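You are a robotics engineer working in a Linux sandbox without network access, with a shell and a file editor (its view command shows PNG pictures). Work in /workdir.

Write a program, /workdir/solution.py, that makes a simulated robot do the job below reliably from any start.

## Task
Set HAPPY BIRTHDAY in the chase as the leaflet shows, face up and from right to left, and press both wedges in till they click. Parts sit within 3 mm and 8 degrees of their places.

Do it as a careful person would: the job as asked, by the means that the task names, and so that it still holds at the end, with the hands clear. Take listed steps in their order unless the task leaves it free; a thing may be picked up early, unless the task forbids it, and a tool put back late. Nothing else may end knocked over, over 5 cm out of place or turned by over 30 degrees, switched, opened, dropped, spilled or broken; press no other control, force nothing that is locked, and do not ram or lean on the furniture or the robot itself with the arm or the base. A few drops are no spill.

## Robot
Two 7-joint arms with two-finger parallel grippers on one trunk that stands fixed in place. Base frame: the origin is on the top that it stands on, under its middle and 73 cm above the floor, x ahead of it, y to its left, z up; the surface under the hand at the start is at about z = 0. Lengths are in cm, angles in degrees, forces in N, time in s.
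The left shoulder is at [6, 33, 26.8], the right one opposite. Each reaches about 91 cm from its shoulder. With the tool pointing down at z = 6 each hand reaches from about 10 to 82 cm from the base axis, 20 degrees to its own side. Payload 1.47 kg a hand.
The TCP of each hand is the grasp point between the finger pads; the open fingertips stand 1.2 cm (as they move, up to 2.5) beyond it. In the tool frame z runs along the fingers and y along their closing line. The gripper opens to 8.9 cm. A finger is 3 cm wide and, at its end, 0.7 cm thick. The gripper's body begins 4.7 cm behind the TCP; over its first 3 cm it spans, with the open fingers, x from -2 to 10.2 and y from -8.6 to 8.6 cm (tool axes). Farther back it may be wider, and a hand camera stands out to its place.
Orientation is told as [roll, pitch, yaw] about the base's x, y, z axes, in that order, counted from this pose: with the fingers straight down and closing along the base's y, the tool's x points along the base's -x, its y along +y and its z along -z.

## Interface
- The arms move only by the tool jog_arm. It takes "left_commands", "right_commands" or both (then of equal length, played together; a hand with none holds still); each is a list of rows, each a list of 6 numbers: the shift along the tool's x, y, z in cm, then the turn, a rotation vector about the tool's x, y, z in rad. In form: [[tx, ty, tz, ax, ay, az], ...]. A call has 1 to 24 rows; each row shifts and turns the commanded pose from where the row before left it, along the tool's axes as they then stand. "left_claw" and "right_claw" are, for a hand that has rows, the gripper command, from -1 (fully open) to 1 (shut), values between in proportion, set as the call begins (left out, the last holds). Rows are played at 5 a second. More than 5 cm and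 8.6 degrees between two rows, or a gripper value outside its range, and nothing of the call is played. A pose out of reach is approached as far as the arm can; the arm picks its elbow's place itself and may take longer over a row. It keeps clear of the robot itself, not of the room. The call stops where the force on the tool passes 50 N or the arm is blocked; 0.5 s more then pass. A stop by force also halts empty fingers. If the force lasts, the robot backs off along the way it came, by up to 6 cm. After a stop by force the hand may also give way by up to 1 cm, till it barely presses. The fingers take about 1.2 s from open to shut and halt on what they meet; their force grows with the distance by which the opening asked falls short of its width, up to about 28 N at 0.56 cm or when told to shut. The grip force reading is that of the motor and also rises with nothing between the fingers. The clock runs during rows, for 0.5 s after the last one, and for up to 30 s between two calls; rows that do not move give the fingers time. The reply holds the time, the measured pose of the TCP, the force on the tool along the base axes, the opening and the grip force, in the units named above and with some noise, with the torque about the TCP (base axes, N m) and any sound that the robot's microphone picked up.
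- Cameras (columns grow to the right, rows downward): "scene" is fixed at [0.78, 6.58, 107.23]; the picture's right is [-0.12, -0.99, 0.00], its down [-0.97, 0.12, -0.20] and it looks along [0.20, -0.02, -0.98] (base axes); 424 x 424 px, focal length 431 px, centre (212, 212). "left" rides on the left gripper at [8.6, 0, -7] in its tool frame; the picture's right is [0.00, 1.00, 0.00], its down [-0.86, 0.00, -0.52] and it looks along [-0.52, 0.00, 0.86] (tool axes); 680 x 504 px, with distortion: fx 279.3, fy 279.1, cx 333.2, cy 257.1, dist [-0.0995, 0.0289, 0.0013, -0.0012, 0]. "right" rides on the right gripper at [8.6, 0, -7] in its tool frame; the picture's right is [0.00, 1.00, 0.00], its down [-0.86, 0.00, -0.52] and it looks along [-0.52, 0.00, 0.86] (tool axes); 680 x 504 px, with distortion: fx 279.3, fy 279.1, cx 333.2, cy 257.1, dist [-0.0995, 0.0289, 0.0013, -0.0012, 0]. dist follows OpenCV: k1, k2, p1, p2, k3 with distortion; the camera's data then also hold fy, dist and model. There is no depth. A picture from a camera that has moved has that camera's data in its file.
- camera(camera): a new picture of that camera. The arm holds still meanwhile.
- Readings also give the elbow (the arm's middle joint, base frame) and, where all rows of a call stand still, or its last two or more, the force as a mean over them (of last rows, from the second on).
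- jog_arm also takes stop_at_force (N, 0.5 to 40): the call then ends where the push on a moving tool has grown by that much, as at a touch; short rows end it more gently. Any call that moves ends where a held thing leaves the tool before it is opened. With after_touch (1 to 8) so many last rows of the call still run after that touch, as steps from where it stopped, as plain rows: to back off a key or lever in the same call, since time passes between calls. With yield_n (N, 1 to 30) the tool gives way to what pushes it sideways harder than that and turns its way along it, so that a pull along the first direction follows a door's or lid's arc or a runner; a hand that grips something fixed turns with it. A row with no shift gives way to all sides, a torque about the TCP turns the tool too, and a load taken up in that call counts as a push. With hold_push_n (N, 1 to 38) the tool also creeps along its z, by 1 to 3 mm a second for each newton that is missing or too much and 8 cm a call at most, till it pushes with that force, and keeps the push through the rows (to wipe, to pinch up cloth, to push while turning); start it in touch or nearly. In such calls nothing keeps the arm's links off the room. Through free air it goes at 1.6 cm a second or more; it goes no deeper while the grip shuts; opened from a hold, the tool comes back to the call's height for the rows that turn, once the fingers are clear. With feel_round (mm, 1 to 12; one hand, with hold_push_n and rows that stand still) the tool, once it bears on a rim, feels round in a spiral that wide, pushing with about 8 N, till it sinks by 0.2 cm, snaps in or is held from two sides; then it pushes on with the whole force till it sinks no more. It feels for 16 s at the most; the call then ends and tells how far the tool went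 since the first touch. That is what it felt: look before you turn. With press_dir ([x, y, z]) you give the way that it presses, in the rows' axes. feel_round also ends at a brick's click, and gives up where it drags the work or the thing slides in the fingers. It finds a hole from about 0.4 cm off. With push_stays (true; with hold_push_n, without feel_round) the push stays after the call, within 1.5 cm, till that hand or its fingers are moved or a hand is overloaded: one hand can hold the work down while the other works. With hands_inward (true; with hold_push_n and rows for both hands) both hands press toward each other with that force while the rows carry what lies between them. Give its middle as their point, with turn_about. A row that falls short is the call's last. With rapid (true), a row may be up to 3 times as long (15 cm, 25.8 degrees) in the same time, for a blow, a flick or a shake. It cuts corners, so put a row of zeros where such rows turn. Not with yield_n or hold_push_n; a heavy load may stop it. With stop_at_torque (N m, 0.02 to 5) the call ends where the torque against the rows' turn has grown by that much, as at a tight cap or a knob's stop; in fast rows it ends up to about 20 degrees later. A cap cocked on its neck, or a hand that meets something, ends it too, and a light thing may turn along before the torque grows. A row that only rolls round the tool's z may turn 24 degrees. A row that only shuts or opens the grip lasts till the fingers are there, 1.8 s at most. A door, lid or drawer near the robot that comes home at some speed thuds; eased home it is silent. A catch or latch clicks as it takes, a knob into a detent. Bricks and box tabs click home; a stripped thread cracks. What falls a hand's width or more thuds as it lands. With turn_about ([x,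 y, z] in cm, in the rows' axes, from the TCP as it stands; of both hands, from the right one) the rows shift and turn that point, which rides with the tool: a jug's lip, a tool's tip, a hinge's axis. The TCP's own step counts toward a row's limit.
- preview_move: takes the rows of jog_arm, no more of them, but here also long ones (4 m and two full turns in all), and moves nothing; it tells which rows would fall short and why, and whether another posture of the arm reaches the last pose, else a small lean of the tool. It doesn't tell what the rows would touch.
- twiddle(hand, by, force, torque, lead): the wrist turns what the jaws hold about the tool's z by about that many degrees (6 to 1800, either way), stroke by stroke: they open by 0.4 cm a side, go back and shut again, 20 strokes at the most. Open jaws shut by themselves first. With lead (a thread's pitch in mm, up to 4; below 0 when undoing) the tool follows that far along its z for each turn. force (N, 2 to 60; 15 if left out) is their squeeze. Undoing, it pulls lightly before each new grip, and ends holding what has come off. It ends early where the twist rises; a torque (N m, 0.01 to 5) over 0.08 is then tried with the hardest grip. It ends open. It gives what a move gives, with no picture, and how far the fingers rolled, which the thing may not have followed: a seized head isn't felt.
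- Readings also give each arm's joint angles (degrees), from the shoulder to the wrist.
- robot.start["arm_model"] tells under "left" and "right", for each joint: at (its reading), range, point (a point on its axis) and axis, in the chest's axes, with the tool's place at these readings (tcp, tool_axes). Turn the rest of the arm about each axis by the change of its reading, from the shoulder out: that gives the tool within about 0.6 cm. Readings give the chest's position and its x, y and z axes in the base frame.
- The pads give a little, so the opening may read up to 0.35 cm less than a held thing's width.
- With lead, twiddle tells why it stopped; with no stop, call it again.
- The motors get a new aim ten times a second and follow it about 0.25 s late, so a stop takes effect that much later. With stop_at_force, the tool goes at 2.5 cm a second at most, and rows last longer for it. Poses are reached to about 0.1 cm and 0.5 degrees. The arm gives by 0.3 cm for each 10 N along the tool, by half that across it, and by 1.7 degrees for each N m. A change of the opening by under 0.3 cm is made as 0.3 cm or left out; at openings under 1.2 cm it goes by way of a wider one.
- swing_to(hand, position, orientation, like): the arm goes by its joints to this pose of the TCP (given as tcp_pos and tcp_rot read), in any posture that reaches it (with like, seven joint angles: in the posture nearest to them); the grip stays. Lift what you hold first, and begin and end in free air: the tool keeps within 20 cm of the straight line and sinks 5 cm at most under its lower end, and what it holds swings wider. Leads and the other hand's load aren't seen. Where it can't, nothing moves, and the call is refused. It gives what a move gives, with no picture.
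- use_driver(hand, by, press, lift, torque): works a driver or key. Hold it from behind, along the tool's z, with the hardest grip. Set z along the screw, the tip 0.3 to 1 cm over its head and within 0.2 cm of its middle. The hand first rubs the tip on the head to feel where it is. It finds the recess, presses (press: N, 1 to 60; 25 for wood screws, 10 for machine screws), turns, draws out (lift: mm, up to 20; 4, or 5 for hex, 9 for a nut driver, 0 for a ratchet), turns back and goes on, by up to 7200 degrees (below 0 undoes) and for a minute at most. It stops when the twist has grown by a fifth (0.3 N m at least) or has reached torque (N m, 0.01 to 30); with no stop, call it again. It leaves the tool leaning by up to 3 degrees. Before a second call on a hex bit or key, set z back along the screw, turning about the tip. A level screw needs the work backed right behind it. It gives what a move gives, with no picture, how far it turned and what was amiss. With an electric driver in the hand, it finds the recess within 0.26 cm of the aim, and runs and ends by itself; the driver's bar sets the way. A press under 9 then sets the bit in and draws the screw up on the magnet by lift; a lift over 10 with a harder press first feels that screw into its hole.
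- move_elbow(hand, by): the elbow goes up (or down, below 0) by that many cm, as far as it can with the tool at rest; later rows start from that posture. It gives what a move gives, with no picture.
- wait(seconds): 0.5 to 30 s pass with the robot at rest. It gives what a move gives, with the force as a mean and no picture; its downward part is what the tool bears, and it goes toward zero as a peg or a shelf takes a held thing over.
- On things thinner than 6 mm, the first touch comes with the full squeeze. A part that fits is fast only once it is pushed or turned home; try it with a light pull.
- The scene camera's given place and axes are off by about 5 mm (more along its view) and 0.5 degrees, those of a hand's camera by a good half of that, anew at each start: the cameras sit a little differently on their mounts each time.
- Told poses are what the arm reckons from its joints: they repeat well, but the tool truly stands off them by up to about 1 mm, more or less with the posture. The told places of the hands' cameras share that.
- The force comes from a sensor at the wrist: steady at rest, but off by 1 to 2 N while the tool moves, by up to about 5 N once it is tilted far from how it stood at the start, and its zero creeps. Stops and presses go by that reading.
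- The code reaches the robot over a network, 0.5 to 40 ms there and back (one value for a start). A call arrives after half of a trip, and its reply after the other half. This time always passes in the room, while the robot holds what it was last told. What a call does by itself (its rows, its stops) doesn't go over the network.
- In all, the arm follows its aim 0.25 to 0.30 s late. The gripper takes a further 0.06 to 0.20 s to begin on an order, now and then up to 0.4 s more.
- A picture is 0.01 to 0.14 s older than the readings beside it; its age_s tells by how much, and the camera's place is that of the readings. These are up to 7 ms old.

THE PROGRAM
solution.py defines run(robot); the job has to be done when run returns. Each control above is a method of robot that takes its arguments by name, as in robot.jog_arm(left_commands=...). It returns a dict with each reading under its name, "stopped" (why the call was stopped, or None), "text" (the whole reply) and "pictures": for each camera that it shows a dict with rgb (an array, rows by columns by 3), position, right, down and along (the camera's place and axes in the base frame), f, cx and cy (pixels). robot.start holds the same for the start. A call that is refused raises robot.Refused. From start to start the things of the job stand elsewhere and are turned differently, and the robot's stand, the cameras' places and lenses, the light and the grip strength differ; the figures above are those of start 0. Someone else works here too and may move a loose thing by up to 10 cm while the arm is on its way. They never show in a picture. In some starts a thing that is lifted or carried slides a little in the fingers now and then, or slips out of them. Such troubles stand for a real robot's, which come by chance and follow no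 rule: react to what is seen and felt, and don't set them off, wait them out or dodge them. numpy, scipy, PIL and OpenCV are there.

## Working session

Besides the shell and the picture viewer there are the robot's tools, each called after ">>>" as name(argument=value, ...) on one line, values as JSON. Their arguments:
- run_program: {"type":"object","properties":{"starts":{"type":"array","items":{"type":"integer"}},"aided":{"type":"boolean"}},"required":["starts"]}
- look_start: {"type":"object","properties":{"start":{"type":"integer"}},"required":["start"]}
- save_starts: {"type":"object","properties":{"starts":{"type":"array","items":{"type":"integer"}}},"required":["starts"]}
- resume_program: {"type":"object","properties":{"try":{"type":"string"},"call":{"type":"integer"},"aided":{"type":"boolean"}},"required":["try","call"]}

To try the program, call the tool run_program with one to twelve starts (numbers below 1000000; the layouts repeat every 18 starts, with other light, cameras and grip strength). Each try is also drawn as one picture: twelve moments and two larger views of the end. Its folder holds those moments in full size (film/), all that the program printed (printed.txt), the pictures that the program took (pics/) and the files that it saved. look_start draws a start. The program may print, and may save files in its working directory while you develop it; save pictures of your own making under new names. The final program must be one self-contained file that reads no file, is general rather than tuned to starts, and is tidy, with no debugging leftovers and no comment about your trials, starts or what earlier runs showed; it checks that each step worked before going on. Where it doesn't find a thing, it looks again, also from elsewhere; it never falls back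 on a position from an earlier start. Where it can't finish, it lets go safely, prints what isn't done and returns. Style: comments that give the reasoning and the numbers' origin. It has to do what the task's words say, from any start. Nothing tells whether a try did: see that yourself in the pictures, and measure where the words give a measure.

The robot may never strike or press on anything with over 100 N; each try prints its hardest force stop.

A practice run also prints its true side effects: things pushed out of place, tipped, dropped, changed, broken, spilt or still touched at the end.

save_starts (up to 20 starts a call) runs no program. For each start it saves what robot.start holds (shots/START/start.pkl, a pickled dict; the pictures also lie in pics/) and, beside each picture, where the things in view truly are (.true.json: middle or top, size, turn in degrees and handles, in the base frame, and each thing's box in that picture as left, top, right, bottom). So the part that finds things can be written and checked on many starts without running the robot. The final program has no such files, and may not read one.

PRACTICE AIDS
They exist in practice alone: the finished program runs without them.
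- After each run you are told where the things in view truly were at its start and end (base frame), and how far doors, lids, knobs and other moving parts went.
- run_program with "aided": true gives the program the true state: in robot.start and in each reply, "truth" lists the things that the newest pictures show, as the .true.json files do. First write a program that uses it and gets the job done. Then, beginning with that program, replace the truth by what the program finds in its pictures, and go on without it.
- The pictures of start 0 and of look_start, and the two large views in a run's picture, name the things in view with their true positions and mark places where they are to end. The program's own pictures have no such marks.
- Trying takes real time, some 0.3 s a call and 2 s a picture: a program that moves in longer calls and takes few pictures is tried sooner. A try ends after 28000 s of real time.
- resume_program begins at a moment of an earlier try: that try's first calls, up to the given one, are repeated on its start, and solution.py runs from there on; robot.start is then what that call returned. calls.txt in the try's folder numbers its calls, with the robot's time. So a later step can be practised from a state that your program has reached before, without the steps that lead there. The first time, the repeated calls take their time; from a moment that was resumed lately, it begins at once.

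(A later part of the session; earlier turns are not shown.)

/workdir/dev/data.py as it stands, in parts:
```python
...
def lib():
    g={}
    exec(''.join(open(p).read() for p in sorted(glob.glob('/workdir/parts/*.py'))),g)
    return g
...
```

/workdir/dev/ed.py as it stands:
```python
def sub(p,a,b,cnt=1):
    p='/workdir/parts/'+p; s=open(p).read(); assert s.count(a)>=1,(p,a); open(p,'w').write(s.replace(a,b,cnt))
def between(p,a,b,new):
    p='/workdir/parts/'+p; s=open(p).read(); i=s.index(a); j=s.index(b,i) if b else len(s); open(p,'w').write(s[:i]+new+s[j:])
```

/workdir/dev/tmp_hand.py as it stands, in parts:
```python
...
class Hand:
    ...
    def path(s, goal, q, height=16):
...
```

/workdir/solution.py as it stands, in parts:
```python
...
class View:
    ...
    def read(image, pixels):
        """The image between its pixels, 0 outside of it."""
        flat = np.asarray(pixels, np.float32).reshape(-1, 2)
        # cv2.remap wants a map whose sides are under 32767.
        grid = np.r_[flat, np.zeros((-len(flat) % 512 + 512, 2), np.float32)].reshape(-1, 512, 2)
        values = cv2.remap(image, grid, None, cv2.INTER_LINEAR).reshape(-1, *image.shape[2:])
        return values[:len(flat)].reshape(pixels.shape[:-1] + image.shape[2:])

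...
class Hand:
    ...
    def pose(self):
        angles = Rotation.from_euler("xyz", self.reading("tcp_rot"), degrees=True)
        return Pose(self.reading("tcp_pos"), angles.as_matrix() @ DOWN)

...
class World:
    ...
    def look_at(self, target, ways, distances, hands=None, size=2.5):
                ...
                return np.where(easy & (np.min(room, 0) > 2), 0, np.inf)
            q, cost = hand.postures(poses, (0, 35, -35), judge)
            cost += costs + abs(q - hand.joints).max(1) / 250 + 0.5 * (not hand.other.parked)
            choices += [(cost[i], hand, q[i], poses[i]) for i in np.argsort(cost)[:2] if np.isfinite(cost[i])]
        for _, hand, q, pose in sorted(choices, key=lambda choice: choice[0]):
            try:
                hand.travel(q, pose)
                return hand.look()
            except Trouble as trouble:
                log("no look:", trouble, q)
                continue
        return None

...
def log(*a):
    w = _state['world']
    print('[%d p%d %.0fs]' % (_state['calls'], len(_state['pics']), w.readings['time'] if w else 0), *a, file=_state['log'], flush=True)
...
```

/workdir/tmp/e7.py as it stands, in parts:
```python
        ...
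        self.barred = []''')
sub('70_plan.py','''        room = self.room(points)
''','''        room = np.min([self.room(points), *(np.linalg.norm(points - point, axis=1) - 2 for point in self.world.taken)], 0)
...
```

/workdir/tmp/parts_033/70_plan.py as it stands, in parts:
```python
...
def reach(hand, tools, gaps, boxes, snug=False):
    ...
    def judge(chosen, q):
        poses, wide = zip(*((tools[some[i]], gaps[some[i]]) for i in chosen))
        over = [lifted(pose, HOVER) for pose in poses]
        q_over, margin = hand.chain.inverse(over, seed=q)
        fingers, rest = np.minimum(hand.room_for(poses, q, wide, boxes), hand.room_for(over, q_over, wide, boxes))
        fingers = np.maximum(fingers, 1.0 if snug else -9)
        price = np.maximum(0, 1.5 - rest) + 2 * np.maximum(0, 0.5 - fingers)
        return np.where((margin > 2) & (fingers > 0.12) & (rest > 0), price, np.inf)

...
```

```bash
cd /workdir; cat parts/30_view.py parts/33_fit.py parts/35_shapes.py
```

```text
# ---------------------------------------------------------------- pictures

# The hand camera in the tool frame, from the robot's description: right, down, along.
CAMERA = Pose((8.6, 0, -7), turn(EY, -31.1) @ turn(EZ, 90))


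def fingertip(gap):
    """How far the fingertips stand beyond the TCP (measured by touching the mat)."""
    return np.interp(gap, (0, 2.7, 4.4, 6.7, 8.9), (2.45, 2.53, 2.39, 1.97, 1.23))


class View:
    """A picture of a hand camera. mount is that camera's offset from its told place."""

    def __init__(self, picture, gap, mount, gain=1.0):
        axes = Rotation.from_matrix(np.array([picture[k] for k in ("right", "down", "along")]).T)
        self.told = Pose(picture["position"], axes.as_matrix())
        self.tool = self.told @ CAMERA.inverse()
        self.mount, self.gap = mount, gap
        self.focal = np.array([picture["f"], picture.get("fy", picture["f"])], float)
        self.centre = np.array([picture["cx"], picture["cy"]], float)
        self.dist = np.array(picture.get("dist", np.zeros(5)), float)
        self.rgb = np.asarray(picture["rgb"] * gain, np.float32)
        # 1 where the picture shows the room, 0 where it shows the hand itself.
        self.open = np.pad(np.ones(np.subtract(self.rgb.shape[:2], 8), np.float32), 4)
        self._cover_gripper()

    @property
    def camera(self):
        return self.told.nudged(self.mount)

    def project(self, points, camera=None):
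        """Pixels of points in the base frame; far off the picture for those behind the lens."""
        c = (camera or self.camera).local(points)
        xy = np.clip(c[..., :2] / np.maximum(c[..., 2:], 1e-3), -3, 3)
        x, y = xy[..., 0], xy[..., 1]
        k1, k2, p1, p2, k3 = self.dist
        r2 = x * x + y * y
        radial = 1 + r2 * (k1 + r2 * (k2 + r2 * k3))
        bent = np.stack([x * radial + 2 * p1 * x * y + p2 * (r2 + 2 * x * x),
                         y * radial + 2 * p2 * x * y + p1 * (r2 + 2 * y * y)], -1)
        return self.centre + self.focal * bent

    def paint(self, image, corners, value):
        """Fills the outline of a convex solid."""
        cv2.fillConvexPoly(image, cv2.convexHull(self.project(corners).astype(np.int32)), value)

    def _cover_gripper(self):
        half, tip = self.gap / 2, fingertip(self.gap)
        solids = [box_corners((-2.3, -5.2, -6.0), (2.3, 5.2, -4.55))]
        for side in (np.array([1, 1, 1]), np.array([1, -1, 1])):
            knuckle = box_corners((-1.3, half + 0.1, tip - 5.0), (1.3, half + 1.7, tip - 3.6))
            solids += [side * box_corners((-1.62, half - 0.08, tip - 4), (1.62, half + 0.8, tip + 0.08)),
                       side * box_corners((-1.1, half, tip - 4), (1.1, half + 1.45, tip - 0.7)),
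                       side * np.r_[knuckle, box_corners((-1.3, 1.6, -5), (1.3, half + 4, -4.5))]]
        for solid in solids:
            self.paint(self.open, self.tool(solid), 0)

    @staticmethod
    def read(image, pixels):
        """The image between its pixels, 0 outside of it."""
        flat = np.asarray(pixels, np.float32).reshape(-1, 2)
        # cv2.remap wants a map whose sides are under 32767.
        grid = np.r_[flat, np.zeros((-len(flat) % 512 + 512, 2), np.float32)].reshape(-1, 512, 2)
        values = cv2.remap(image, grid, None, cv2.INTER_LINEAR).reshape(-1, *image.shape[2:])
        return values[:len(flat)].reshape(pixels.shape[:-1] + image.shape[2:])

    def shows(self, points):
        return self.read(self.open, self.project(points)) > 0.99

    def sample(self, points):
        """The colours at which points are seen, and whether they are in the open picture."""
        pixels = self.project(points)
        return self.read(self.rgb, pixels), self.read(self.open, pixels) > 0.99


def plane_grid(xs, ys, z=0.0):
    """Points of a level plane; the first index runs along x, the second along y."""
    return np.stack(np.broadcast_arrays(xs[:, None], ys[None, :], z), -1).astype(float)


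# ---------------------------------------------------------------- fitting shapes to pictures

class Shape:
    """A thing's edges as a row of points, and the boxes (low and high corner) that fill it.

    An edge is (start, end) or (start, end, side): the latter shows only from that side.
    """

    def __init__(self, edges, solids, spacing=0.2):
        rows = []
        for a, b, *side in edges:
            a, b = np.array(a, float), np.array(b, float)
            n = max(1, round(np.linalg.norm(b - a) / spacing))
            rows += [(a + (b - a) * (k + 0.5) / n, unit(b - a), side[0] if side else np.zeros(3))
                     for k in range(n)]
        self.points, self.tangents, self.sides = np.array(rows).transpose(1, 0, 2)
        self.solids = np.array(solids, float)
        self.low, self.high = self.solids[:, 0].min(0), self.solids[:, 1].max(0)
        self.corners = box_corners(self.low, self.high)

    def boxes(self, pose):
        return [Box.spanning(pose, low, high) for low, high in self.solids]

    def visible(self, pose, view, others=()):
        points, eye = pose(self.points), view.camera.p
        seen = view.shows(points) & (((pose.local(eye) - self.points) * self.sides).sum(1) >= 0)
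        for box in (*self.boxes(pose), *others):
            seen[seen] = ~box.hides(points[seen], eye)
        return seen


def loop(corners):
    return list(zip(corners, np.roll(corners, -1, 0)))


def rectangle(x0, x1, y0, y1, z):
    return np.array([(x0, y0, z), (x1, y0, z), (x1, y1, z), (x0, y1, z)], float)


def prism(outline, along):
    """The edges of an outline drawn out along a vector."""
    outline = np.array(outline, float)
    return loop(outline) + loop(outline + along) + list(zip(outline, outline + along))


def find_edges(view, points, tangents, reach):
    """Looks across each edge point, reach pixels either way, for the nearest clear edge.

    Gives its offset in pixels, its clearness (0 to 1), and the pixels that the point moves
    across its edge for each cm along x, y and z.
    """
    pixels = view.project(points)
    moves = np.stack([view.project(points + 0.01 * axis) - pixels for axis in np.eye(3)], 1) / 0.01
    along = unit((tangents[:, :, None] * moves).sum(1) + 1e-9)
    across = along[:, ::-1] * (1, -1)
    steps = np.arange(-reach - 1.5, reach + 1.6, 0.5)
    line = pixels[:, None] + steps[:, None] * across[:, None]
    profile = sum(view.read(view.rgb, line + k * along[:, None]) for k in (-1, 0, 1)) / 3
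    contrast = np.linalg.norm(profile[:, 4:] - profile[:, :-4], axis=2)
    contrast /= profile.mean((1, 2))[:, None] + 20
    before, here, after = contrast[:, :-2], contrast[:, 1:-1], contrast[:, 2:]
    steps = steps[3:-3]
    # Only a peak is an edge; the root keeps a faint edge nearby from losing to a strong one.
    merit = ((here >= before) & (here >= after)) * np.sqrt(here) * np.exp(-0.5 * (steps / reach) ** 2)
    best = np.arange(len(points)), merit.argmax(1)
    bend = np.minimum(before[best] - 2 * here[best] + after[best], -1e-6)
    offset = steps[best[1]] + np.clip(0.25 * (before[best] - after[best]) / bend, -0.5, 0.5)
    # The grain alone makes contrasts of up to about 0.04.
    clearness = np.clip((here[best] - 0.04) / 0.12, 0, 1) * (merit[best] > 0)
    return offset, clearness, (moves * across[:, None]).sum(2)


def fit(shape, pose, views, play, others=(), reach=3.0, axes=np.eye(3)):
    """Moves the shape until its edges lie on those in the pictures.

    play is how far the given pose may be off: along the axes in cm, and about them in degrees.
    Gives the pose and the share of the visible edges that the pictures bear out.
    """
    first, support, both = pose, 0.0, np.kron(np.eye(2), axes)
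    # The arm's reckoning is off by up to 0.1 cm, so each of several pictures may shift a little.
    aside = np.zeros((len(views), 2))
    stiffness = block_diag(both / np.square(play) @ both.T, np.eye(aside.size) / (0.1 if len(views) > 1 else 1e-3) ** 2)
    reaches = [reach * 0.7 ** k for k in range(9) if reach * 0.7 ** k > 1.5] + [1.5, 1.5, 1.5]
    for reach in reaches:
        found = []
        for view, shift, own in zip(views, aside, np.eye(len(views))):
            seen, across = shape.visible(pose, view, others), view.camera.R[:, :2]
            if seen.sum() >= 12:
                points = pose(shape.points[seen])
                offset, clearness, moves = find_edges(view, points + across @ shift, shape.tangents[seen] @ pose.R.T, reach)
                found.append(np.c_[offset, clearness, moves, np.radians(np.cross(points - pose.p, moves)),
                                   np.kron(own, moves @ across)])
        if not found:
            return first, 0.0
        found = np.concatenate(found)
        offset, clearness, J = found[:, 0], found[:, 1], found[:, 2:]
        gone = np.r_[pose.p - first.p, rotvec(pose.R @ first.R.T), aside.ravel()]
        d = np.zeros(len(gone))
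        for _ in range(4):
            weight = clearness / (1 + ((offset - J @ d) / (0.4 * reach)) ** 2)
            weighted = J.T * weight / (0.6 * reach) ** 2
            d = np.linalg.solve(weighted @ J + stiffness, weighted @ offset - stiffness @ gone)
        pose, support = Pose(pose.p + d[:3], spin(d[3:6]) @ pose.R), weight.mean()
        aside += d[6:].reshape(-1, 2)
    return pose, support


# ---------------------------------------------------------------- the things of the job
# All sizes were measured in close pictures. A part's origin is the middle of the face that it
# stands on in the chase, and its axes are then the chase's: x to the right as seen from the
# FRONT label, y to the back, z up.

BODY, TYPE_HIGH, ROW_DEPTH = 2.15, 2.3, 2.6     # a block without and with its raised sign
RIM, BAR_HIGH, BAR_WIDE = 0.9, 1.4, 1.6         # heights are above the chase's floor
BED = np.array([8.42, 3.51])                    # half of the chase's inside
FLOOR = 1.1                                     # the chase's floor above the mat


def stroke(x0, x1, y0, y1, slant=0.0):
    return [(x0, y0), (x1, y0), (x1 + slant, y1), (x0 + slant, y1)]


def bowl(left, y0, y1):
    """A letter's round part, from its stem to the left: 0.42 thick there, 0.36 above and below."""
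    t, high = np.linspace(-np.pi / 2, np.pi / 2, 13), (y1 - y0) / 2
    wide = min(high + 0.2, 1.1)
    outer, inner = ([(0.3, y0 + dy), *np.c_[left + wide - (wide - dx) * np.cos(t),
                                            y0 + high + (high - dy) * np.sin(t)], (0.3, y1 - dy)]
                    for dx, dy in ((0, 0), (0.42, 0.36)))
    return outer + inner[::-1]


def head(x0, x1):
    return stroke(x0, x1, 0.75, 1.1)


def foot(x0, x1):
    return stroke(x0, x1, -1.1, -0.75)


def stem(x, top=1.1):
    return stroke(x - 0.21, x + 0.21, -1.1, top)


# The signs as they show from above, that is mirrored.
SIGNS = {
    "A": [stroke(-0.82, -0.4, -1.1, 1.1, 0.68), stroke(0.4, 0.82, -1.1, 1.1, -0.66), head(0, 0.47),
          stroke(-0.4, 0.4, -0.48, -0.15), foot(-0.86, -0.17), foot(0.17, 0.86)],
    "B": [stem(0.43), head(0.3, 0.86), foot(0.3, 0.86), bowl(-0.79, -0.14, 1.1), bowl(-0.86, -1.1, 0.2)],
    "D": [stem(0.47), head(0.3, 0.86), foot(0.3, 0.86), bowl(-0.86, -1.1, 1.1)],
    "H": [stem(-0.51), stem(0.51), stroke(-0.5, 0.5, -0.16, 0.19), head(-0.86, -0.15),
          head(0.15, 0.86), foot(-0.86, -0.15), foot(0.15, 0.86)],
    "I": [stem(0), head(-0.49, 0.49), foot(-0.49, 0.49)],
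    "P": [stem(0.41), head(0.3, 0.86), foot(-0.1, 0.86), bowl(-0.86, -0.35, 1.1)],
    "R": [stem(0.44), head(0.3, 0.86), foot(0.05, 0.86), bowl(-0.74, -0.28, 1.1),
          stroke(-0.86, -0.44, -1.1, 0, 0.58), foot(-0.86, -0.38)],
    "T": [stem(0), head(-0.86, 0.86), foot(-0.49, 0.49), stroke(-0.86, -0.5, 0.36, 1),
          stroke(0.5, 0.86, 0.36, 1)],
    "Y": [stem(0, 0), foot(-0.49, 0.49), head(-0.9, -0.1), head(0.1, 0.9),
          stroke(-0.22, 0.2, -0.18, 0.9, -0.58), stroke(-0.2, 0.22, -0.18, 0.9, 0.58)],
    "star": [[(radius * np.cos(k * np.pi / 8), radius * np.sin(k * np.pi / 8))
              for k, radius in enumerate((1.18, 0.53) * 8)]]}
WIDTH = {sign: {"I": 1.3, "star": 2.65}.get(sign, 2.0) for sign in SIGNS}


def drawn(sign):
    """A block's face at 100 cells a cm, 1 where the sign is; the first index runs along x."""
    half = np.array([WIDTH[sign], ROW_DEPTH]) / 2
    face = np.zeros(np.rint(200 * half).astype(int), np.uint8)
    for outline in SIGNS[sign]:
        cv2.fillPoly(face, [np.rint((outline + half) * 100 - 0.5).astype(np.int32)[:, ::-1]], 1)
    return face


def block_shape(width, sign=None):
    x, y = width / 2, ROW_DEPTH / 2
    edges = prism(rectangle(-x, x, -y, y, 0), (0, 0, BODY))
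    outlines = cv2.findContours(drawn(sign), cv2.RETR_LIST, cv2.CHAIN_APPROX_NONE)[0] if sign else ()
    for outline in outlines:
        corners = (cv2.approxPolyDP(outline, 2, True)[:, 0, ::-1] + 0.5) / 100 - (x, y)
        for a, b in loop(corners):
            if np.linalg.norm(b - a) > 0.17:
                # The sign's walls are dark too, so on the near side it seems to end at their foot.
                out = np.cross((*(b - a), 0), EZ)
                edges += [((*a, BODY), (*b, BODY), out), ((*a, TYPE_HIGH), (*b, TYPE_HIGH), -out)]
    return Shape(edges, [((-x, -y, 0), (x, y, BODY))])


def chase_shape():
    (x, y), notch = BED, 0.85
    end = np.array([(x, -y), (x, -notch), (9.22, -notch), (9.22, notch), (x, notch), (x, y)])
    edges = prism(np.c_[np.r_[end, -end], np.zeros(12)], (0, 0, RIM))
    edges += prism(rectangle(-10.4, 10.4, -5.09, 5.09, -FLOOR), (0, 0, FLOOR + RIM))
    edges += loop(rectangle(-4.02, 4.02, -4.85, -3.79, RIM))
    solids = [((-10.4, -5.09, -FLOOR), (10.4, 5.09, 0))]
    for sx, sy in itertools.product((1, -1), repeat=2):
        solids += [np.sort(np.array(pair) * (sx, sy, 1), 0) for pair in (
            ((-1, y, -1), (10.4, 5.09, RIM)), ((x, notch, -1), (10.4, 5.09, RIM)),
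            ((9.22, -1, -1), (10.4, 5.09, RIM)))]
    return Shape(edges, solids, 0.3)


def wedge_shape(long=0.65, tip=0.41):
    """Both broad faces are chamfered toward the tip; the bend between them doesn't show."""
    side = [(x, -1.25, z) for x, z in ((tip, 0), (0.7, long), (0.7, 3.4), (-0.7, 3.4), (-0.7, long), (-tip, 0))]
    edges = [(a, b) for a, b in prism(side, (0, 2.5, 0)) if not a[2] == b[2] == long]
    return Shape(edges, [((-0.7, -1.25, long), (0.7, 1.25, 3.4)), ((-tip, -1.25, 0), (tip, 1.25, 3.4))], 0.15)


def bar_shape(y, high, x=9.15):
    """Only its ends tell where it lies lengthwise, so their short edges count threefold."""
    edges = prism(rectangle(-x, x, -y, y, 0), (0, 0, high))
    return Shape(edges + 2 * [(a, b) for a, b in edges if a[0] == b[0]], [((-x, -y, 0), (x, y, high))])


SHAPES = {sign: block_shape(WIDTH[sign], sign) for sign in SIGNS}
PLAIN = {"narrow block": 1.3, "block": 2.0, "wide block": 2.6}      # blocks whose sign isn't known
SHAPES.update({kind: block_shape(width) for kind, width in PLAIN.items()})
SHAPES["wedge"] = wedge_shape()
SHAPES["bar"] = bar_shape(BAR_WIDE / 2, BAR_HIGH)
ROLLED_BAR = bar_shape(BAR_HIGH / 2, BAR_WIDE)
SHAPES["chase"] = chase_shape()
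```

```bash
cd /workdir; cat parts/45_find.py parts/46_spots.py parts/47_recognise.py
```

```text
# ---------------------------------------------------------------- finding things

# Features are differences of logarithms, so that a colour cast only adds a constant to them.
def greenness(rgb):
    return np.log(rgb + 8) @ (-1.0, 1.0, 0.0)


MAT_GREEN = 0.15        # each camera's red is scaled so that the mat has this greenness


def greyness(rgb):
    """The chase against both the green mat and the wooden table."""
    return np.log(rgb + 8) @ (0.3, -1.3, 1.0)


def redness(rgb):
    """What is redder than the table, that is the brown bar and the wedges."""
    return np.clip(-0.18 - greenness(rgb), 0, 0.15)


def inkiness(rgb):
    """A sign against its wood. The signs are glossy, so their lack of yellow counts as well."""
    return rgb @ (0.0, -1.0, 0.6)


def patchwork(half, step, *patches):
    """A template of the given half size, painted with (x0, x1, y0, y1, value) in turn."""
    xs, ys = (np.arange(-round(h / step), round(h / step) + 1) * step for h in half)
    template = np.zeros((len(xs), len(ys)), np.float32)
    for x0, x1, y0, y1, value in patches:
        cover = np.outer(np.clip(np.minimum(xs - x0, x1 - xs) / step + 0.5, 0, 1),
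                         np.clip(np.minimum(ys - y0, y1 - ys) / step + 0.5, 0, 1))
        template += cover * (value - template)
    return template


def match(views, feature, plane, templates, step, slack, yaws):
    """Slides the templates over a plane, up to slack cm from its origin and turned by the yaws.

    Gives (correlation, name, pose) for each template and yaw, the best first.
    """
    size = np.max([template.shape for template in templates.values()], 0) + 2 * round(slack / step)
    n = int(np.hypot(*size) / 2) + 1
    points = plane(plane_grid(*[np.arange(-n, n + 1) * step] * 2))
    samples = [view.sample(points) for view in views]
    count = sum(seen.astype(int) for _, seen in samples)
    if not count.any():
        return []
    values = sum(feature(rgb) * seen for rgb, seen in samples) / np.maximum(count, 1)
    values = np.where(count, values - np.median(values[count > 0]), 0).astype(np.float32)
    # A faint chequer keeps blank stretches from correlating by chance.
    floor = 0.25 * values[count > 0].std() * (np.indices(size).sum(0) % 2).astype(np.float32)
    found = []
    for yaw in yaws:
        R = turn(EZ, yaw)
        to_values = np.c_[R[:2, :2], n - R[:2, :2] @ (size - 1) / 2][::-1][:, [1, 0, 2]]
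        patch = floor + cv2.warpAffine(values, to_values, (int(size[1]), int(size[0])),
                                       flags=cv2.INTER_LINEAR | cv2.WARP_INVERSE_MAP)
        for name, template in templates.items():
            scores = cv2.matchTemplate(patch, template, cv2.TM_CCOEFF_NORMED)
            _, score, _, (j, i) = cv2.minMaxLoc(scores)
            x, y = ((i, j) - (np.array(scores.shape) - 1) / 2) * step
            found.append((score, name, plane @ Pose(R @ (x, y, 0), R)))
    return sorted(found, key=lambda one: -one[0])


def find_mat(views, near, slack, yaws):
    (x, y), step = MAT_HALF, 0.2 if slack < 5 else 0.5
    template = patchwork(MAT_HALF + 2, step, (-99, 99, -99, 99, -1), (-x, x, -y, y, 1),
                         (2 - x, x - 2, 2 - y, y - 2, 0.2))
    found = match(views, greenness, near.shifted(MAT_TOP * EZ), {"mat": template}, step, slack, yaws)
    return found[0][2].shifted(-MAT_TOP * EZ)


def find_chase(views, near, slack, yaws):
    """A rough pose from its grey rim; the yellow label tells the front."""
    step = 0.2 if slack < 5 else 0.4
    template = patchwork((11.8, 6.5), step, (-99, 99, -99, 99, -1), (-10.4, 10.4, -5.09, 5.09, 1),
                         (-BED[0], BED[0], -BED[1], BED[1], 0), (-4.02, 4.02, -4.85, -3.79, -2.5))
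    found = match(views, greyness, near.shifted(RIM * EZ), {"chase": template}, step, slack, yaws)
    return (found[0][2].shifted(-RIM * EZ), found[0][0]) if found else (near, 0.0)


def calibrate(views, chase, mount):
    """Sets the camera's offset on its mount from views all round the chase.

    Each picture alone tells where the chase is as seen from the camera; only the right offset
    makes them agree on one level chase at its known height. Gives the chase's pose, or None.
    """
    shape = SHAPES["chase"]

    def chase_at(x):
        return flat_pose(x[6], x[7], MAT_TOP + FLOOR, x[8])

    def misfit(x):
        off = [view.project(chase_at(x)(points), view.told.nudged(x[:6])) - pixels
               for view, points, pixels in sights]
        # The points of a picture err together, by the arm's own reckoning, so they count as
        # rough (3 pixels). The mount is told to about 0.3 cm and 0.3 degrees.
        off = np.concatenate(off).ravel() / 3
        return np.r_[off / np.sqrt(np.hypot(1, off)), x[:6] / 0.3]

    x = np.r_[mount, chase.p[:2], bearing(chase.R[:, 0])]
    for reach in (4, 3, 2):
        sights = []
        for view in views:
            starts = [chase_at(x), find_chase([view], chase_at(x), 2, np.arange(-4, 5))[0]]
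            pose, support = max((fit(shape, start, [view], (0.3, 0.3, 0.3, 0.4, 0.4, 0.6), reach=reach)
                                 for start in starts), key=lambda one: one[1])
            if support > 0.45:
                points = shape.points[shape.visible(pose, view)][::10]
                sights.append((view, points, view.project(pose(points))))
        if len(sights) < 3:
            return None
        x = least_squares(misfit, x).x
        mount[:] = x[:6]
    return chase_at(x)


def find_spots(views, mat, area, known):
    """Places in the area (x0, x1, y0, y1) where something lies that is none of the known solids.

    On the mat anything that isn't green counts. On the table the blocks have the wood's own
    colour, so there it is sharp edges that count. Gives (strength, point), the clearest first.
    """
    step = 0.2
    xs, ys = np.arange(area[0], area[1], step), np.arange(area[2], area[3], step)
    points = plane_grid(xs, ys, MAT_TOP)
    beyond = (abs(mat.local(points)[..., :2]) - MAT_HALF).max(-1)
    total, count = np.zeros((2, len(xs), len(ys)), np.float32)
    for view in views:
        eye = view.camera.p
        rgb, seen = view.sample(points)
        hidden = cv2.dilate((~seen).astype(np.uint8), np.ones((5, 5)))
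        for corners in known:
            # What a solid hides is the shadow that it would cast from the camera's place.
            rays = np.c_[corners[:, :2], np.minimum(corners[:, 2], 0.85 * eye[2])] - eye
            shadow = eye[:2] + rays[:, :2] * (MAT_TOP - eye[2]) / rays[:, 2:]
            cells = ((shadow - (xs[0], ys[0])) / step)[:, ::-1].astype(np.int32)
            cv2.fillConvexPoly(hidden, cv2.convexHull(cells), 1)
        green, on_mat = greenness(rgb), (beyond < -0.3) & (hidden == 0)
        odd = np.zeros(beyond.shape)
        if on_mat.any():
            odd += on_mat * np.clip((np.percentile(green[on_mat], 60) - green - 0.14) / 0.1, 0, 1)
        light = cv2.GaussianBlur(np.log(rgb.mean(2) + 8), (0, 0), 0.7)
        slope = np.hypot(*np.gradient(light, step))
        odd += (beyond > 1.0) * np.clip((slope - 0.15) / 0.3, 0, 1)
        # Near, steep views tell more than far, slanting ones.
        weight = (hidden == 0) * (eye[2] / ((points - eye) ** 2).sum(2)) ** 2
        total, count = total + weight * odd, count + weight
    odd = ndimage.gaussian_filter(total / np.maximum(count, 1e-9), 0.8 / step)
    peaks = np.argwhere((odd == ndimage.maximum_filter(odd, round(2.2 / step))) & (odd > 0.1))
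    return sorted(((odd[i, j], points[i, j]) for i, j in peaks), key=lambda spot: -spot[0])


class Thing:
    """A part where it was last seen. kind is a key of SHAPES."""

    def __init__(self, kind, pose, score=0.0):
        self.kind, self.shape, self.pose, self.score = kind, SHAPES[kind], pose, score
        self.examined = False           # seen from all sides
        # A star looks the same after a quarter turn; only the fingers can tell its width from its depth.
        self.depth = 0.0

    @property
    def box(self):
        return Box.spanning(self.pose, self.shape.low, self.shape.high)

    @property
    def centre(self):
        return self.box.pose.p

    @property
    def upright(self):
        """Whether it is a block that lies flat with its sign up."""
        return self.kind in SIGNS and self.pose.R[2, 2] > 0.99

    @property
    def symmetries(self):
        """The turns that leave it as it was."""
        step = 180 if self.kind in ("star", "H", "I", "bar", "wedge") else 360
        step = 90 if self.kind == "star" and not self.depth else step
        return [flat_pose(0, 0, 0, yaw) for yaw in range(0, 360, step)]

    def moved(self, frame):
        thing = copy.copy(self)
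        thing.pose = frame @ self.pose
        return thing


SIGN_AT = (BODY + TYPE_HIGH) / 2
FACES = {sign: cv2.GaussianBlur(drawn(sign).astype(np.float32), (0, 0), 6)[5::10, 5::10].copy() for sign in SIGNS}
FREE = np.array([0.5, 0.5, 0.5, 8.0, 8.0, 8.0])             # how far a first guess may be off,
RESTING = np.array([0.5, 0.5, 0.002, .03, .03, 8.0])        # and one of a part that lies flat
# The six ways that a box can lie, as the turn from its place in the chase.
RESTS = [np.eye(3), turn(EY, 90), turn(EY, -90), turn(EX, 90), turn(EX, -90), turn(EX, 180)]


def ground(mat, point):
    return MAT_TOP if (abs(mat.local(point)[:2]) < MAT_HALF + 0.3).all() else 0.0


def along_sight(view, point, rise):
    """The shift that raises a point by so much and keeps it at its place in the picture."""
    way = view.camera.p - point
    return way * rise / way[2]


def facing(pose, view):
    """The sine of the angle at which the camera looks at a block's face."""
    return unit(pose.local(view.camera.p) - SIGN_AT * EZ)[2]


def likeness(sign, pose, views):
    """How well the pictures of a block's face correlate with the sign, give or take 0.1 cm."""
    face, scores, weights = FACES[sign], [0.0], [1e-6]
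    xs, ys = ((np.arange(n) - (n - 1) / 2) * 0.1 for n in face.shape)
    points = plane_grid(xs, ys, SIGN_AT) + plane_grid(*[np.array([-0.1, 0, 0.1])] * 2).reshape(-1, 1, 1, 3)
    for view in views:
        rgb, seen = view.sample(pose(points))
        seen = seen.all(0)
        # The flatter the view, the more a sign's own walls hide it; under 20 degrees wholly.
        if seen.mean() > 0.6 and facing(pose, view) > 0.34:
            ink, drawing = inkiness(rgb[:, seen]), face[seen] - face[seen].mean()
            scores.append(max(ink @ drawing / len(drawing) / drawing.std() / np.hypot(ink.std(1), 0.06 * ink.mean(1))))
            weights.append((facing(pose, view) - 0.3) ** 2)
    return np.average(scores, weights=weights)


def settled(kind, pose, views, mat, others):
    """A guess fitted to the pictures, and set down on the mat or the table. Gives pose, support."""
    shape = SHAPES[kind]
    pose, support = fit(shape, pose, views, FREE, others, reach=4)
    corners = pose(shape.corners)
    middle, up = corners.mean(0), pose.R[:, abs(pose.R[2]).argmax()]
    tilt = swing(up * np.sign(up[2]), EZ)
    flat = np.linalg.norm(tilt) < 11        # on the mat's edge a block leans by 18 degrees or more
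    if flat:
        pose = Pose(middle + spin(tilt) @ (pose.p - middle), spin(tilt) @ pose.R)
        corners = pose(shape.corners)
    lowest = corners[corners[:, 2].argmin()]
    rise = ground(mat, middle if flat else lowest) - lowest[2]
    if abs(rise) > 1.2:
        return pose, 0.5 * support
    pose = pose.shifted(along_sight(views[0], middle, rise))
    return fit(shape, pose, views, RESTING if flat else (0.3, 0.3, 0.02, 4, 4, 4), others, reach=2)


def judged(kind, guess, views, mat, others):
    """The part that a guess leads to, with the score that its edges and its sign earn."""
    pose, support = settled(kind, guess, views, mat, others)
    if kind not in SIGNS:
        return Thing(kind, pose, support)
    # A plain I also fits the stem of any other letter, nearly as well as that letter itself.
    return Thing(kind, pose, 0.7 * likeness(kind, pose, views) + 0.3 * support - 0.08 * (kind == "I"))


def read_sign(views, planes, slack, yaws, mat, others):
    """The block whose sign lies on one of the planes and fits the pictures best."""
    found = []
    for plane in planes:
        view = max(views, key=lambda view: plane.local(view.camera.p)[2] / np.linalg.norm(view.camera.p - plane.p) ** 2)
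        if unit(plane.local(view.camera.p))[2] > 0.4:
            found += match([view], inkiness, plane, FACES, 0.1, slack, yaws)
    found.sort(key=lambda one: -one[0])
    things = [Thing("I", planes[0])]
    # Some signs share their strokes, so the best guesses of several are tried.
    for sign in list(dict.fromkeys(sign for score, sign, _ in found if score > 0.45))[:4]:
        face = next(pose for _, name, pose in found if name == sign)
        # The star has eight points, so only the block's edges tell how it is turned.
        for yaw in (0, 45) if sign == "star" else (0,):
            things.append(judged(sign, face @ flat_pose(0, 0, -SIGN_AT, yaw), views, mat, others))
    return max(things, key=lambda thing: thing.score)


def read_upright(views, point, mat, others):
    plane = Pose(point + along_sight(views[0], point, ground(mat, point) + SIGN_AT - point[2]))
    return read_sign(views, [plane], 1.6, range(0, 360, 10), mat, others)


def read_sides(views, box, mat, others):
    """The sign on any face of a block whose outline is known."""
    planes = [box.pose @ Pose(rest[:, 2] * box.half, rest) for rest in RESTS]
    return read_sign(views, planes, 0.6, [yaw + by for yaw in range(0, 360, 90) for by in (-5, 0, 5)], mat, others)


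TOLL = 0.2          # about what an edge map holds at a place taken at random


def edge_maps(view):
    """For twelve directions: how near each pixel is to a sharp edge that runs that way."""
    down, right = np.gradient(cv2.GaussianBlur(np.log(view.rgb + 20), (0, 0), 1), axis=(0, 1))
    maps = []
    for angle in np.radians(np.arange(0, 180, 15)):
        c, s = np.cos(angle), np.sin(angle)
        along, across = np.linalg.norm([c * right + s * down, c * down - s * right], axis=3).astype(np.float32)
        # Taking off the slope round about leaves nothing of a soft shadow.
        sharp = np.clip((across - 1.5 * along - cv2.GaussianBlur(across, (0, 0), 4)) / 0.015, 0, 1)
        maps.append(cv2.GaussianBlur(cv2.dilate(sharp * view.open, np.ones((3, 3))), (0, 0), 1.5))
    return np.array(maps)


def lying_poses(kind, point, mat):
    """All the ways, 15 degrees apart, that a part can lie about a point."""
    local = mat.local(point)
    beyond = abs(local[:2]) - MAT_HALF
    stands = [(np.eye(3), level) for level, can in ((0.0, beyond.max() > -1), (MAT_TOP, beyond.max() < 1.5)) if can]
    if -1 < beyond.max() < 3:
        # What has slid half off the mat leans away from it, by 18 to 32 degrees.
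        out = mat.R[:, beyond.argmax()] * np.sign(local[beyond.argmax()])
        stands.append((turn(np.cross(EZ, out), 24), 0.0))
    shape = SHAPES[kind]
    for rest, yaw, (tilt, level) in itertools.product(RESTS, range(0, 180, 15), stands):
        if kind == "wedge" or rest[2].sum() > 0:        # a box looks the same upside down
            R = tilt @ turn(EZ, yaw) @ rest
            pose = Pose(point - R @ (shape.low + shape.high) / 2, R)
            yield pose.shifted(EZ * (level - pose(shape.corners)[:, 2].min()))


def edge_points(shape, pose, view, others, every):
    """Some of a shape's visible edge points, and the edge map that each of them belongs in."""
    seen = np.flatnonzero(shape.visible(pose, view, others))[::every]
    points = pose(shape.points[seen])
    way = bearing(view.project(points + 0.01 * shape.tangents[seen] @ pose.R.T) - view.project(points))
    return points, np.rint(way / 15).astype(int) % 12


def cells(view, points):
    """The rows and columns of the pixels at which points are seen."""
    pixels = np.clip(np.rint(view.project(points)).astype(int), 0, np.subtract(view.open.shape[::-1], 1))
    return pixels[..., 1], pixels[..., 0]


def votes(shape, pose, shifts, views, maps, others):
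    """For each shift of the pose, how well the shape's edges lie on those in the pictures."""
    score = np.zeros(len(shifts))
    for view, edges in zip(views, maps):
        points, ways = edge_points(shape, pose, view, others, 3)
        # A sum, less a toll for each point: a shape too small can't win by fitting a part.
        score += (edges[(ways, *cells(view, points + shifts[:, None]))] - TOLL).sum(1)
    return score


def find_outline(views, point, kinds, mat, others):
    """The part within 2 cm of a point, however it lies, by its edges in views from several sides."""
    maps = [edge_maps(view) for view in views]
    shifts = plane_grid(*[np.arange(-2, 2.1, 0.25)] * 2).reshape(-1, 3)
    guesses = []
    for kind in kinds:
        for pose in lying_poses(kind, point, mat):
            score = votes(SHAPES[kind], pose, shifts, views, maps, others)
            guesses.append((score.max(), kind, pose.shifted(shifts[score.argmax()])))
    guesses.sort(key=lambda guess: -guess[0])
    things = [judged(kind, pose, views, mat, others) for _, kind, pose in guesses[:8]]
    return max(things, key=lambda thing: (thing.score - 0.15) * len(thing.shape.points))


# Against the mat's 0.15 in greenness, wood has -0.2, the bar -0.35 and a wedge -0.7.
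RED = {"wedge": -0.36, "bar": -0.1}
END_FOR_END = Pose((0, 0, 3.4), turn(EX, 180))


def is_red(kind, pose, views):
    """From 0 to 1: whether a part has its colour. Half of it may be white with gloss."""
    shape, view = SHAPES[kind], views[0]
    middle = (shape.low + shape.high) / 2
    rgb, seen = view.sample(pose(middle + np.r_[0.3 * (shape.corners - middle), 0.7 * (shape.corners - middle)]))
    return min(1.0, 2 * np.mean(seen & (greenness(rgb) < RED[kind])))


def read_wedge(views, point, mat, others):
    rgb, seen = views[0].sample(point + plane_grid(*[np.arange(-1.5, 1.6, 0.25)] * 2))
    if np.mean(seen & (greenness(rgb) < RED["wedge"])) < 0.3:
        return Thing("wedge", Pose(point))
    wedge = find_outline(views, point, ["wedge"], mat, others)
    # The chamfers are all that tells its ends apart.
    ends = [settled("wedge", wedge.pose @ end, views, mat, others) for end in (Pose(), END_FOR_END)]
    pose, support = max(ends, key=lambda end: end[1])
    return Thing("wedge", pose, support * is_red("wedge", pose, views))


def fit_bar(pose, views, play, others, tilts=(0,), shapes=(SHAPES["bar"], ROLLED_BAR)):
    """An edge is found only from a few pixels off, so the fit sets out from places all along the bar.
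    Whether it lies on its side is left for the fingers to tell."""
    starts = [pose.nudged(np.array([x, 0, 0, 0, tilt, 0])) for x in np.arange(-0.6, 0.61, 0.15) for tilt in tilts]
    return max((fit(shape, start, views, play, others, 4, pose.R) for start in starts for shape in shapes),
               key=lambda one: one[1])


def is_propped(pose, solids):
    """Whether the bar can lie so: on something, and in nothing by more than a fit's error."""
    core = pose(np.arange(-8.4, 8.5, 0.4)[:, None] * EX + BAR_HIGH / 2 * EZ)
    return abs(np.min([core[:, 2], *(box.distance(core) for box in solids)]) - BAR_HIGH / 2) < 0.5


def match_bar(views, plane, slack, yaws):
    """The bar is the one strip that is less green than both its sides, on the mat and on the table."""
    step = 0.15 if slack < 5 else 0.3
    template = patchwork((10.2, 1.9), step, (-99, 99, -99, 99, 1), (-9.2, 9.2, -0.9, 0.9, 0))
    found = match(views, greenness, plane.shifted(0.9 * EZ), {"bar": template}, step, slack, yaws)
    return [(fitness, pose.shifted(-0.9 * EZ)) for fitness, _, pose in found]


def find_bar(views, near, slack, yaws, mat, others):
    guesses, solids, best = [], [furniture(mat)[0], *others], Thing("bar", near)
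    for view in views:
        # The strip of table between the mat and the leaflet looks much the same.
        guesses += [(*one, view) for one in match_bar([view], near, slack, yaws)
                    if all(box.distance(one[1].p) > 2.5 for box in furniture(mat)[1:])][:1]
    for rank, (fitness, pose, view) in enumerate(sorted(guesses, key=lambda guess: -guess[0])[:4]):
        seeing = sorted(views, key=lambda view: np.linalg.norm(view.camera.p - pose.p) + 99 * ~view.shows(pose.p))
        pose = pose.shifted(along_sight(view, pose.p, ground(mat, pose.p) - pose.p[2]))
        fits = [(*fit_bar(pose, seeing[:2], RESTING, others), fitness)]
        if rank == 0 and not (fits[0][1] > 0.55 and is_propped(fits[0][0], solids)):
            # If it has fallen, it may lie across a block or the chase. A freer fit always gains a little.
            for rise in (0.7, 1.4, 2.1):
                raised = pose.shifted(along_sight(view, pose.p, rise))
                for fitness, raised in match_bar(seeing[:3], raised, 2, range(-4, 5))[:1]:
                    raised, support = fit_bar(raised, seeing[:3], (0.5, 0.5, 0.5, 1, 3, 3), others, range(-12, 13, 4))
                    fits.append((raised, support - 0.05, fitness))
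        for pose, support, fitness in fits:
            score = np.sqrt(max(0, fitness * support)) * is_red("bar", pose, seeing) * is_propped(pose, solids)
            best = Thing("bar", pose, score) if score > best.score else best
    return best
```

```bash
cd /workdir; cat > parts/00_head.py <<'E'
"""Sets HAPPY BIRTHDAY in the chase and locks it with both wedges.

The leaflet's order is the bar, then the back row from the right (star H A P P Y star), the front
row from the right (B I R T H D A Y), and last the two wedges, chamfer down, at the left end.

The hand cameras find the mat, the chase and the parts by fitting their known shapes to the
pictures. The chase leaves a part only 0.05 cm to each side, less than the arm's aim, so the last
of the way is felt. A part that can't be set as it lies is first put down another way round. After
any mishap the hand puts down what it holds, looks again and plans anew.

Lengths are in cm, angles in degrees and forces in N.
"""
E
cat > dev/build.py <<'E'
import sys,glob,re
parts=sorted(glob.glob('/workdir/parts/*.py'))
extra=sys.argv[1:]
src=''.join(open(p).read() for p in parts)
if not extra:
    src=src.replace('''            except Trouble as trouble:
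                log("no look:", trouble, q)
''','''            except Trouble:
''')
    src=re.sub(r'(?m)^ *log\(.*\n','',src)
open('/workdir/solution.py','w').write(src+''.join('\n\n'+open(p).read() for p in extra))
E
python3 - <<'E'
import sys; sys.path.insert(0,'dev')
from ed import *
sub('70_plan.py','price = np.maximum(0, 1.5 - rest) + 2 * np.maximum(0, 0.5 - fingers)','''# With under 0.8 cm to spare beside a column, the robot may refuse the pose.
        price = np.maximum(0, 1.5 - rest) + 4 * np.maximum(0, 0.8 - rest) + 2 * np.maximum(0, 0.5 - fingers)''')
E
grep -n "0.8 - rest" -B2 -A2 parts/70_plan.py; python3 dev/build.py; python3 -m pyflakes solution.py 2>&1 | head; grep -n "log(\|traceback\|pickle\|open(" solution.py; wc solution.py; awk 'length>130' solution.py | wc -l; python3 -c "import solution"
```

```text
77-        fingers = np.maximum(fingers, 1.0 if snug else -9)
78-        # With under 0.8 cm to spare beside a column, the robot may refuse the pose.
79:        price = np.maximum(0, 1.5 - rest) + 4 * np.maximum(0, 0.8 - rest) + 2 * np.maximum(0, 0.5 - fingers)
80-        return np.where((margin > 2) & (fingers > 0.12) & (rest > 0), price, np.inf)
81-
python3.13: No module named pyflakes
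568:    return np.log(rgb + 8) @ (-1.0, 1.0, 0.0)
576:    return np.log(rgb + 8) @ (0.3, -1.3, 1.0)
708:        light = cv2.GaussianBlur(np.log(rgb.mean(2) + 8), (0, 0), 0.7)
855:    down, right = np.gradient(cv2.GaussianBlur(np.log(view.rgb + 20), (0, 0), 1), axis=(0, 1))
  2494  15926 125522 solution.py
0
```

```bash
cd /workdir; cp solution.py tmp/final_candidate_1.py; python3 dev/build.py dev/debug.py; rm -rf tmp/parts_035; cp -r parts tmp/parts_035; df -h . | tail -1
```

```text
/dev/vda        252G  7.6G   74G  10% /
```

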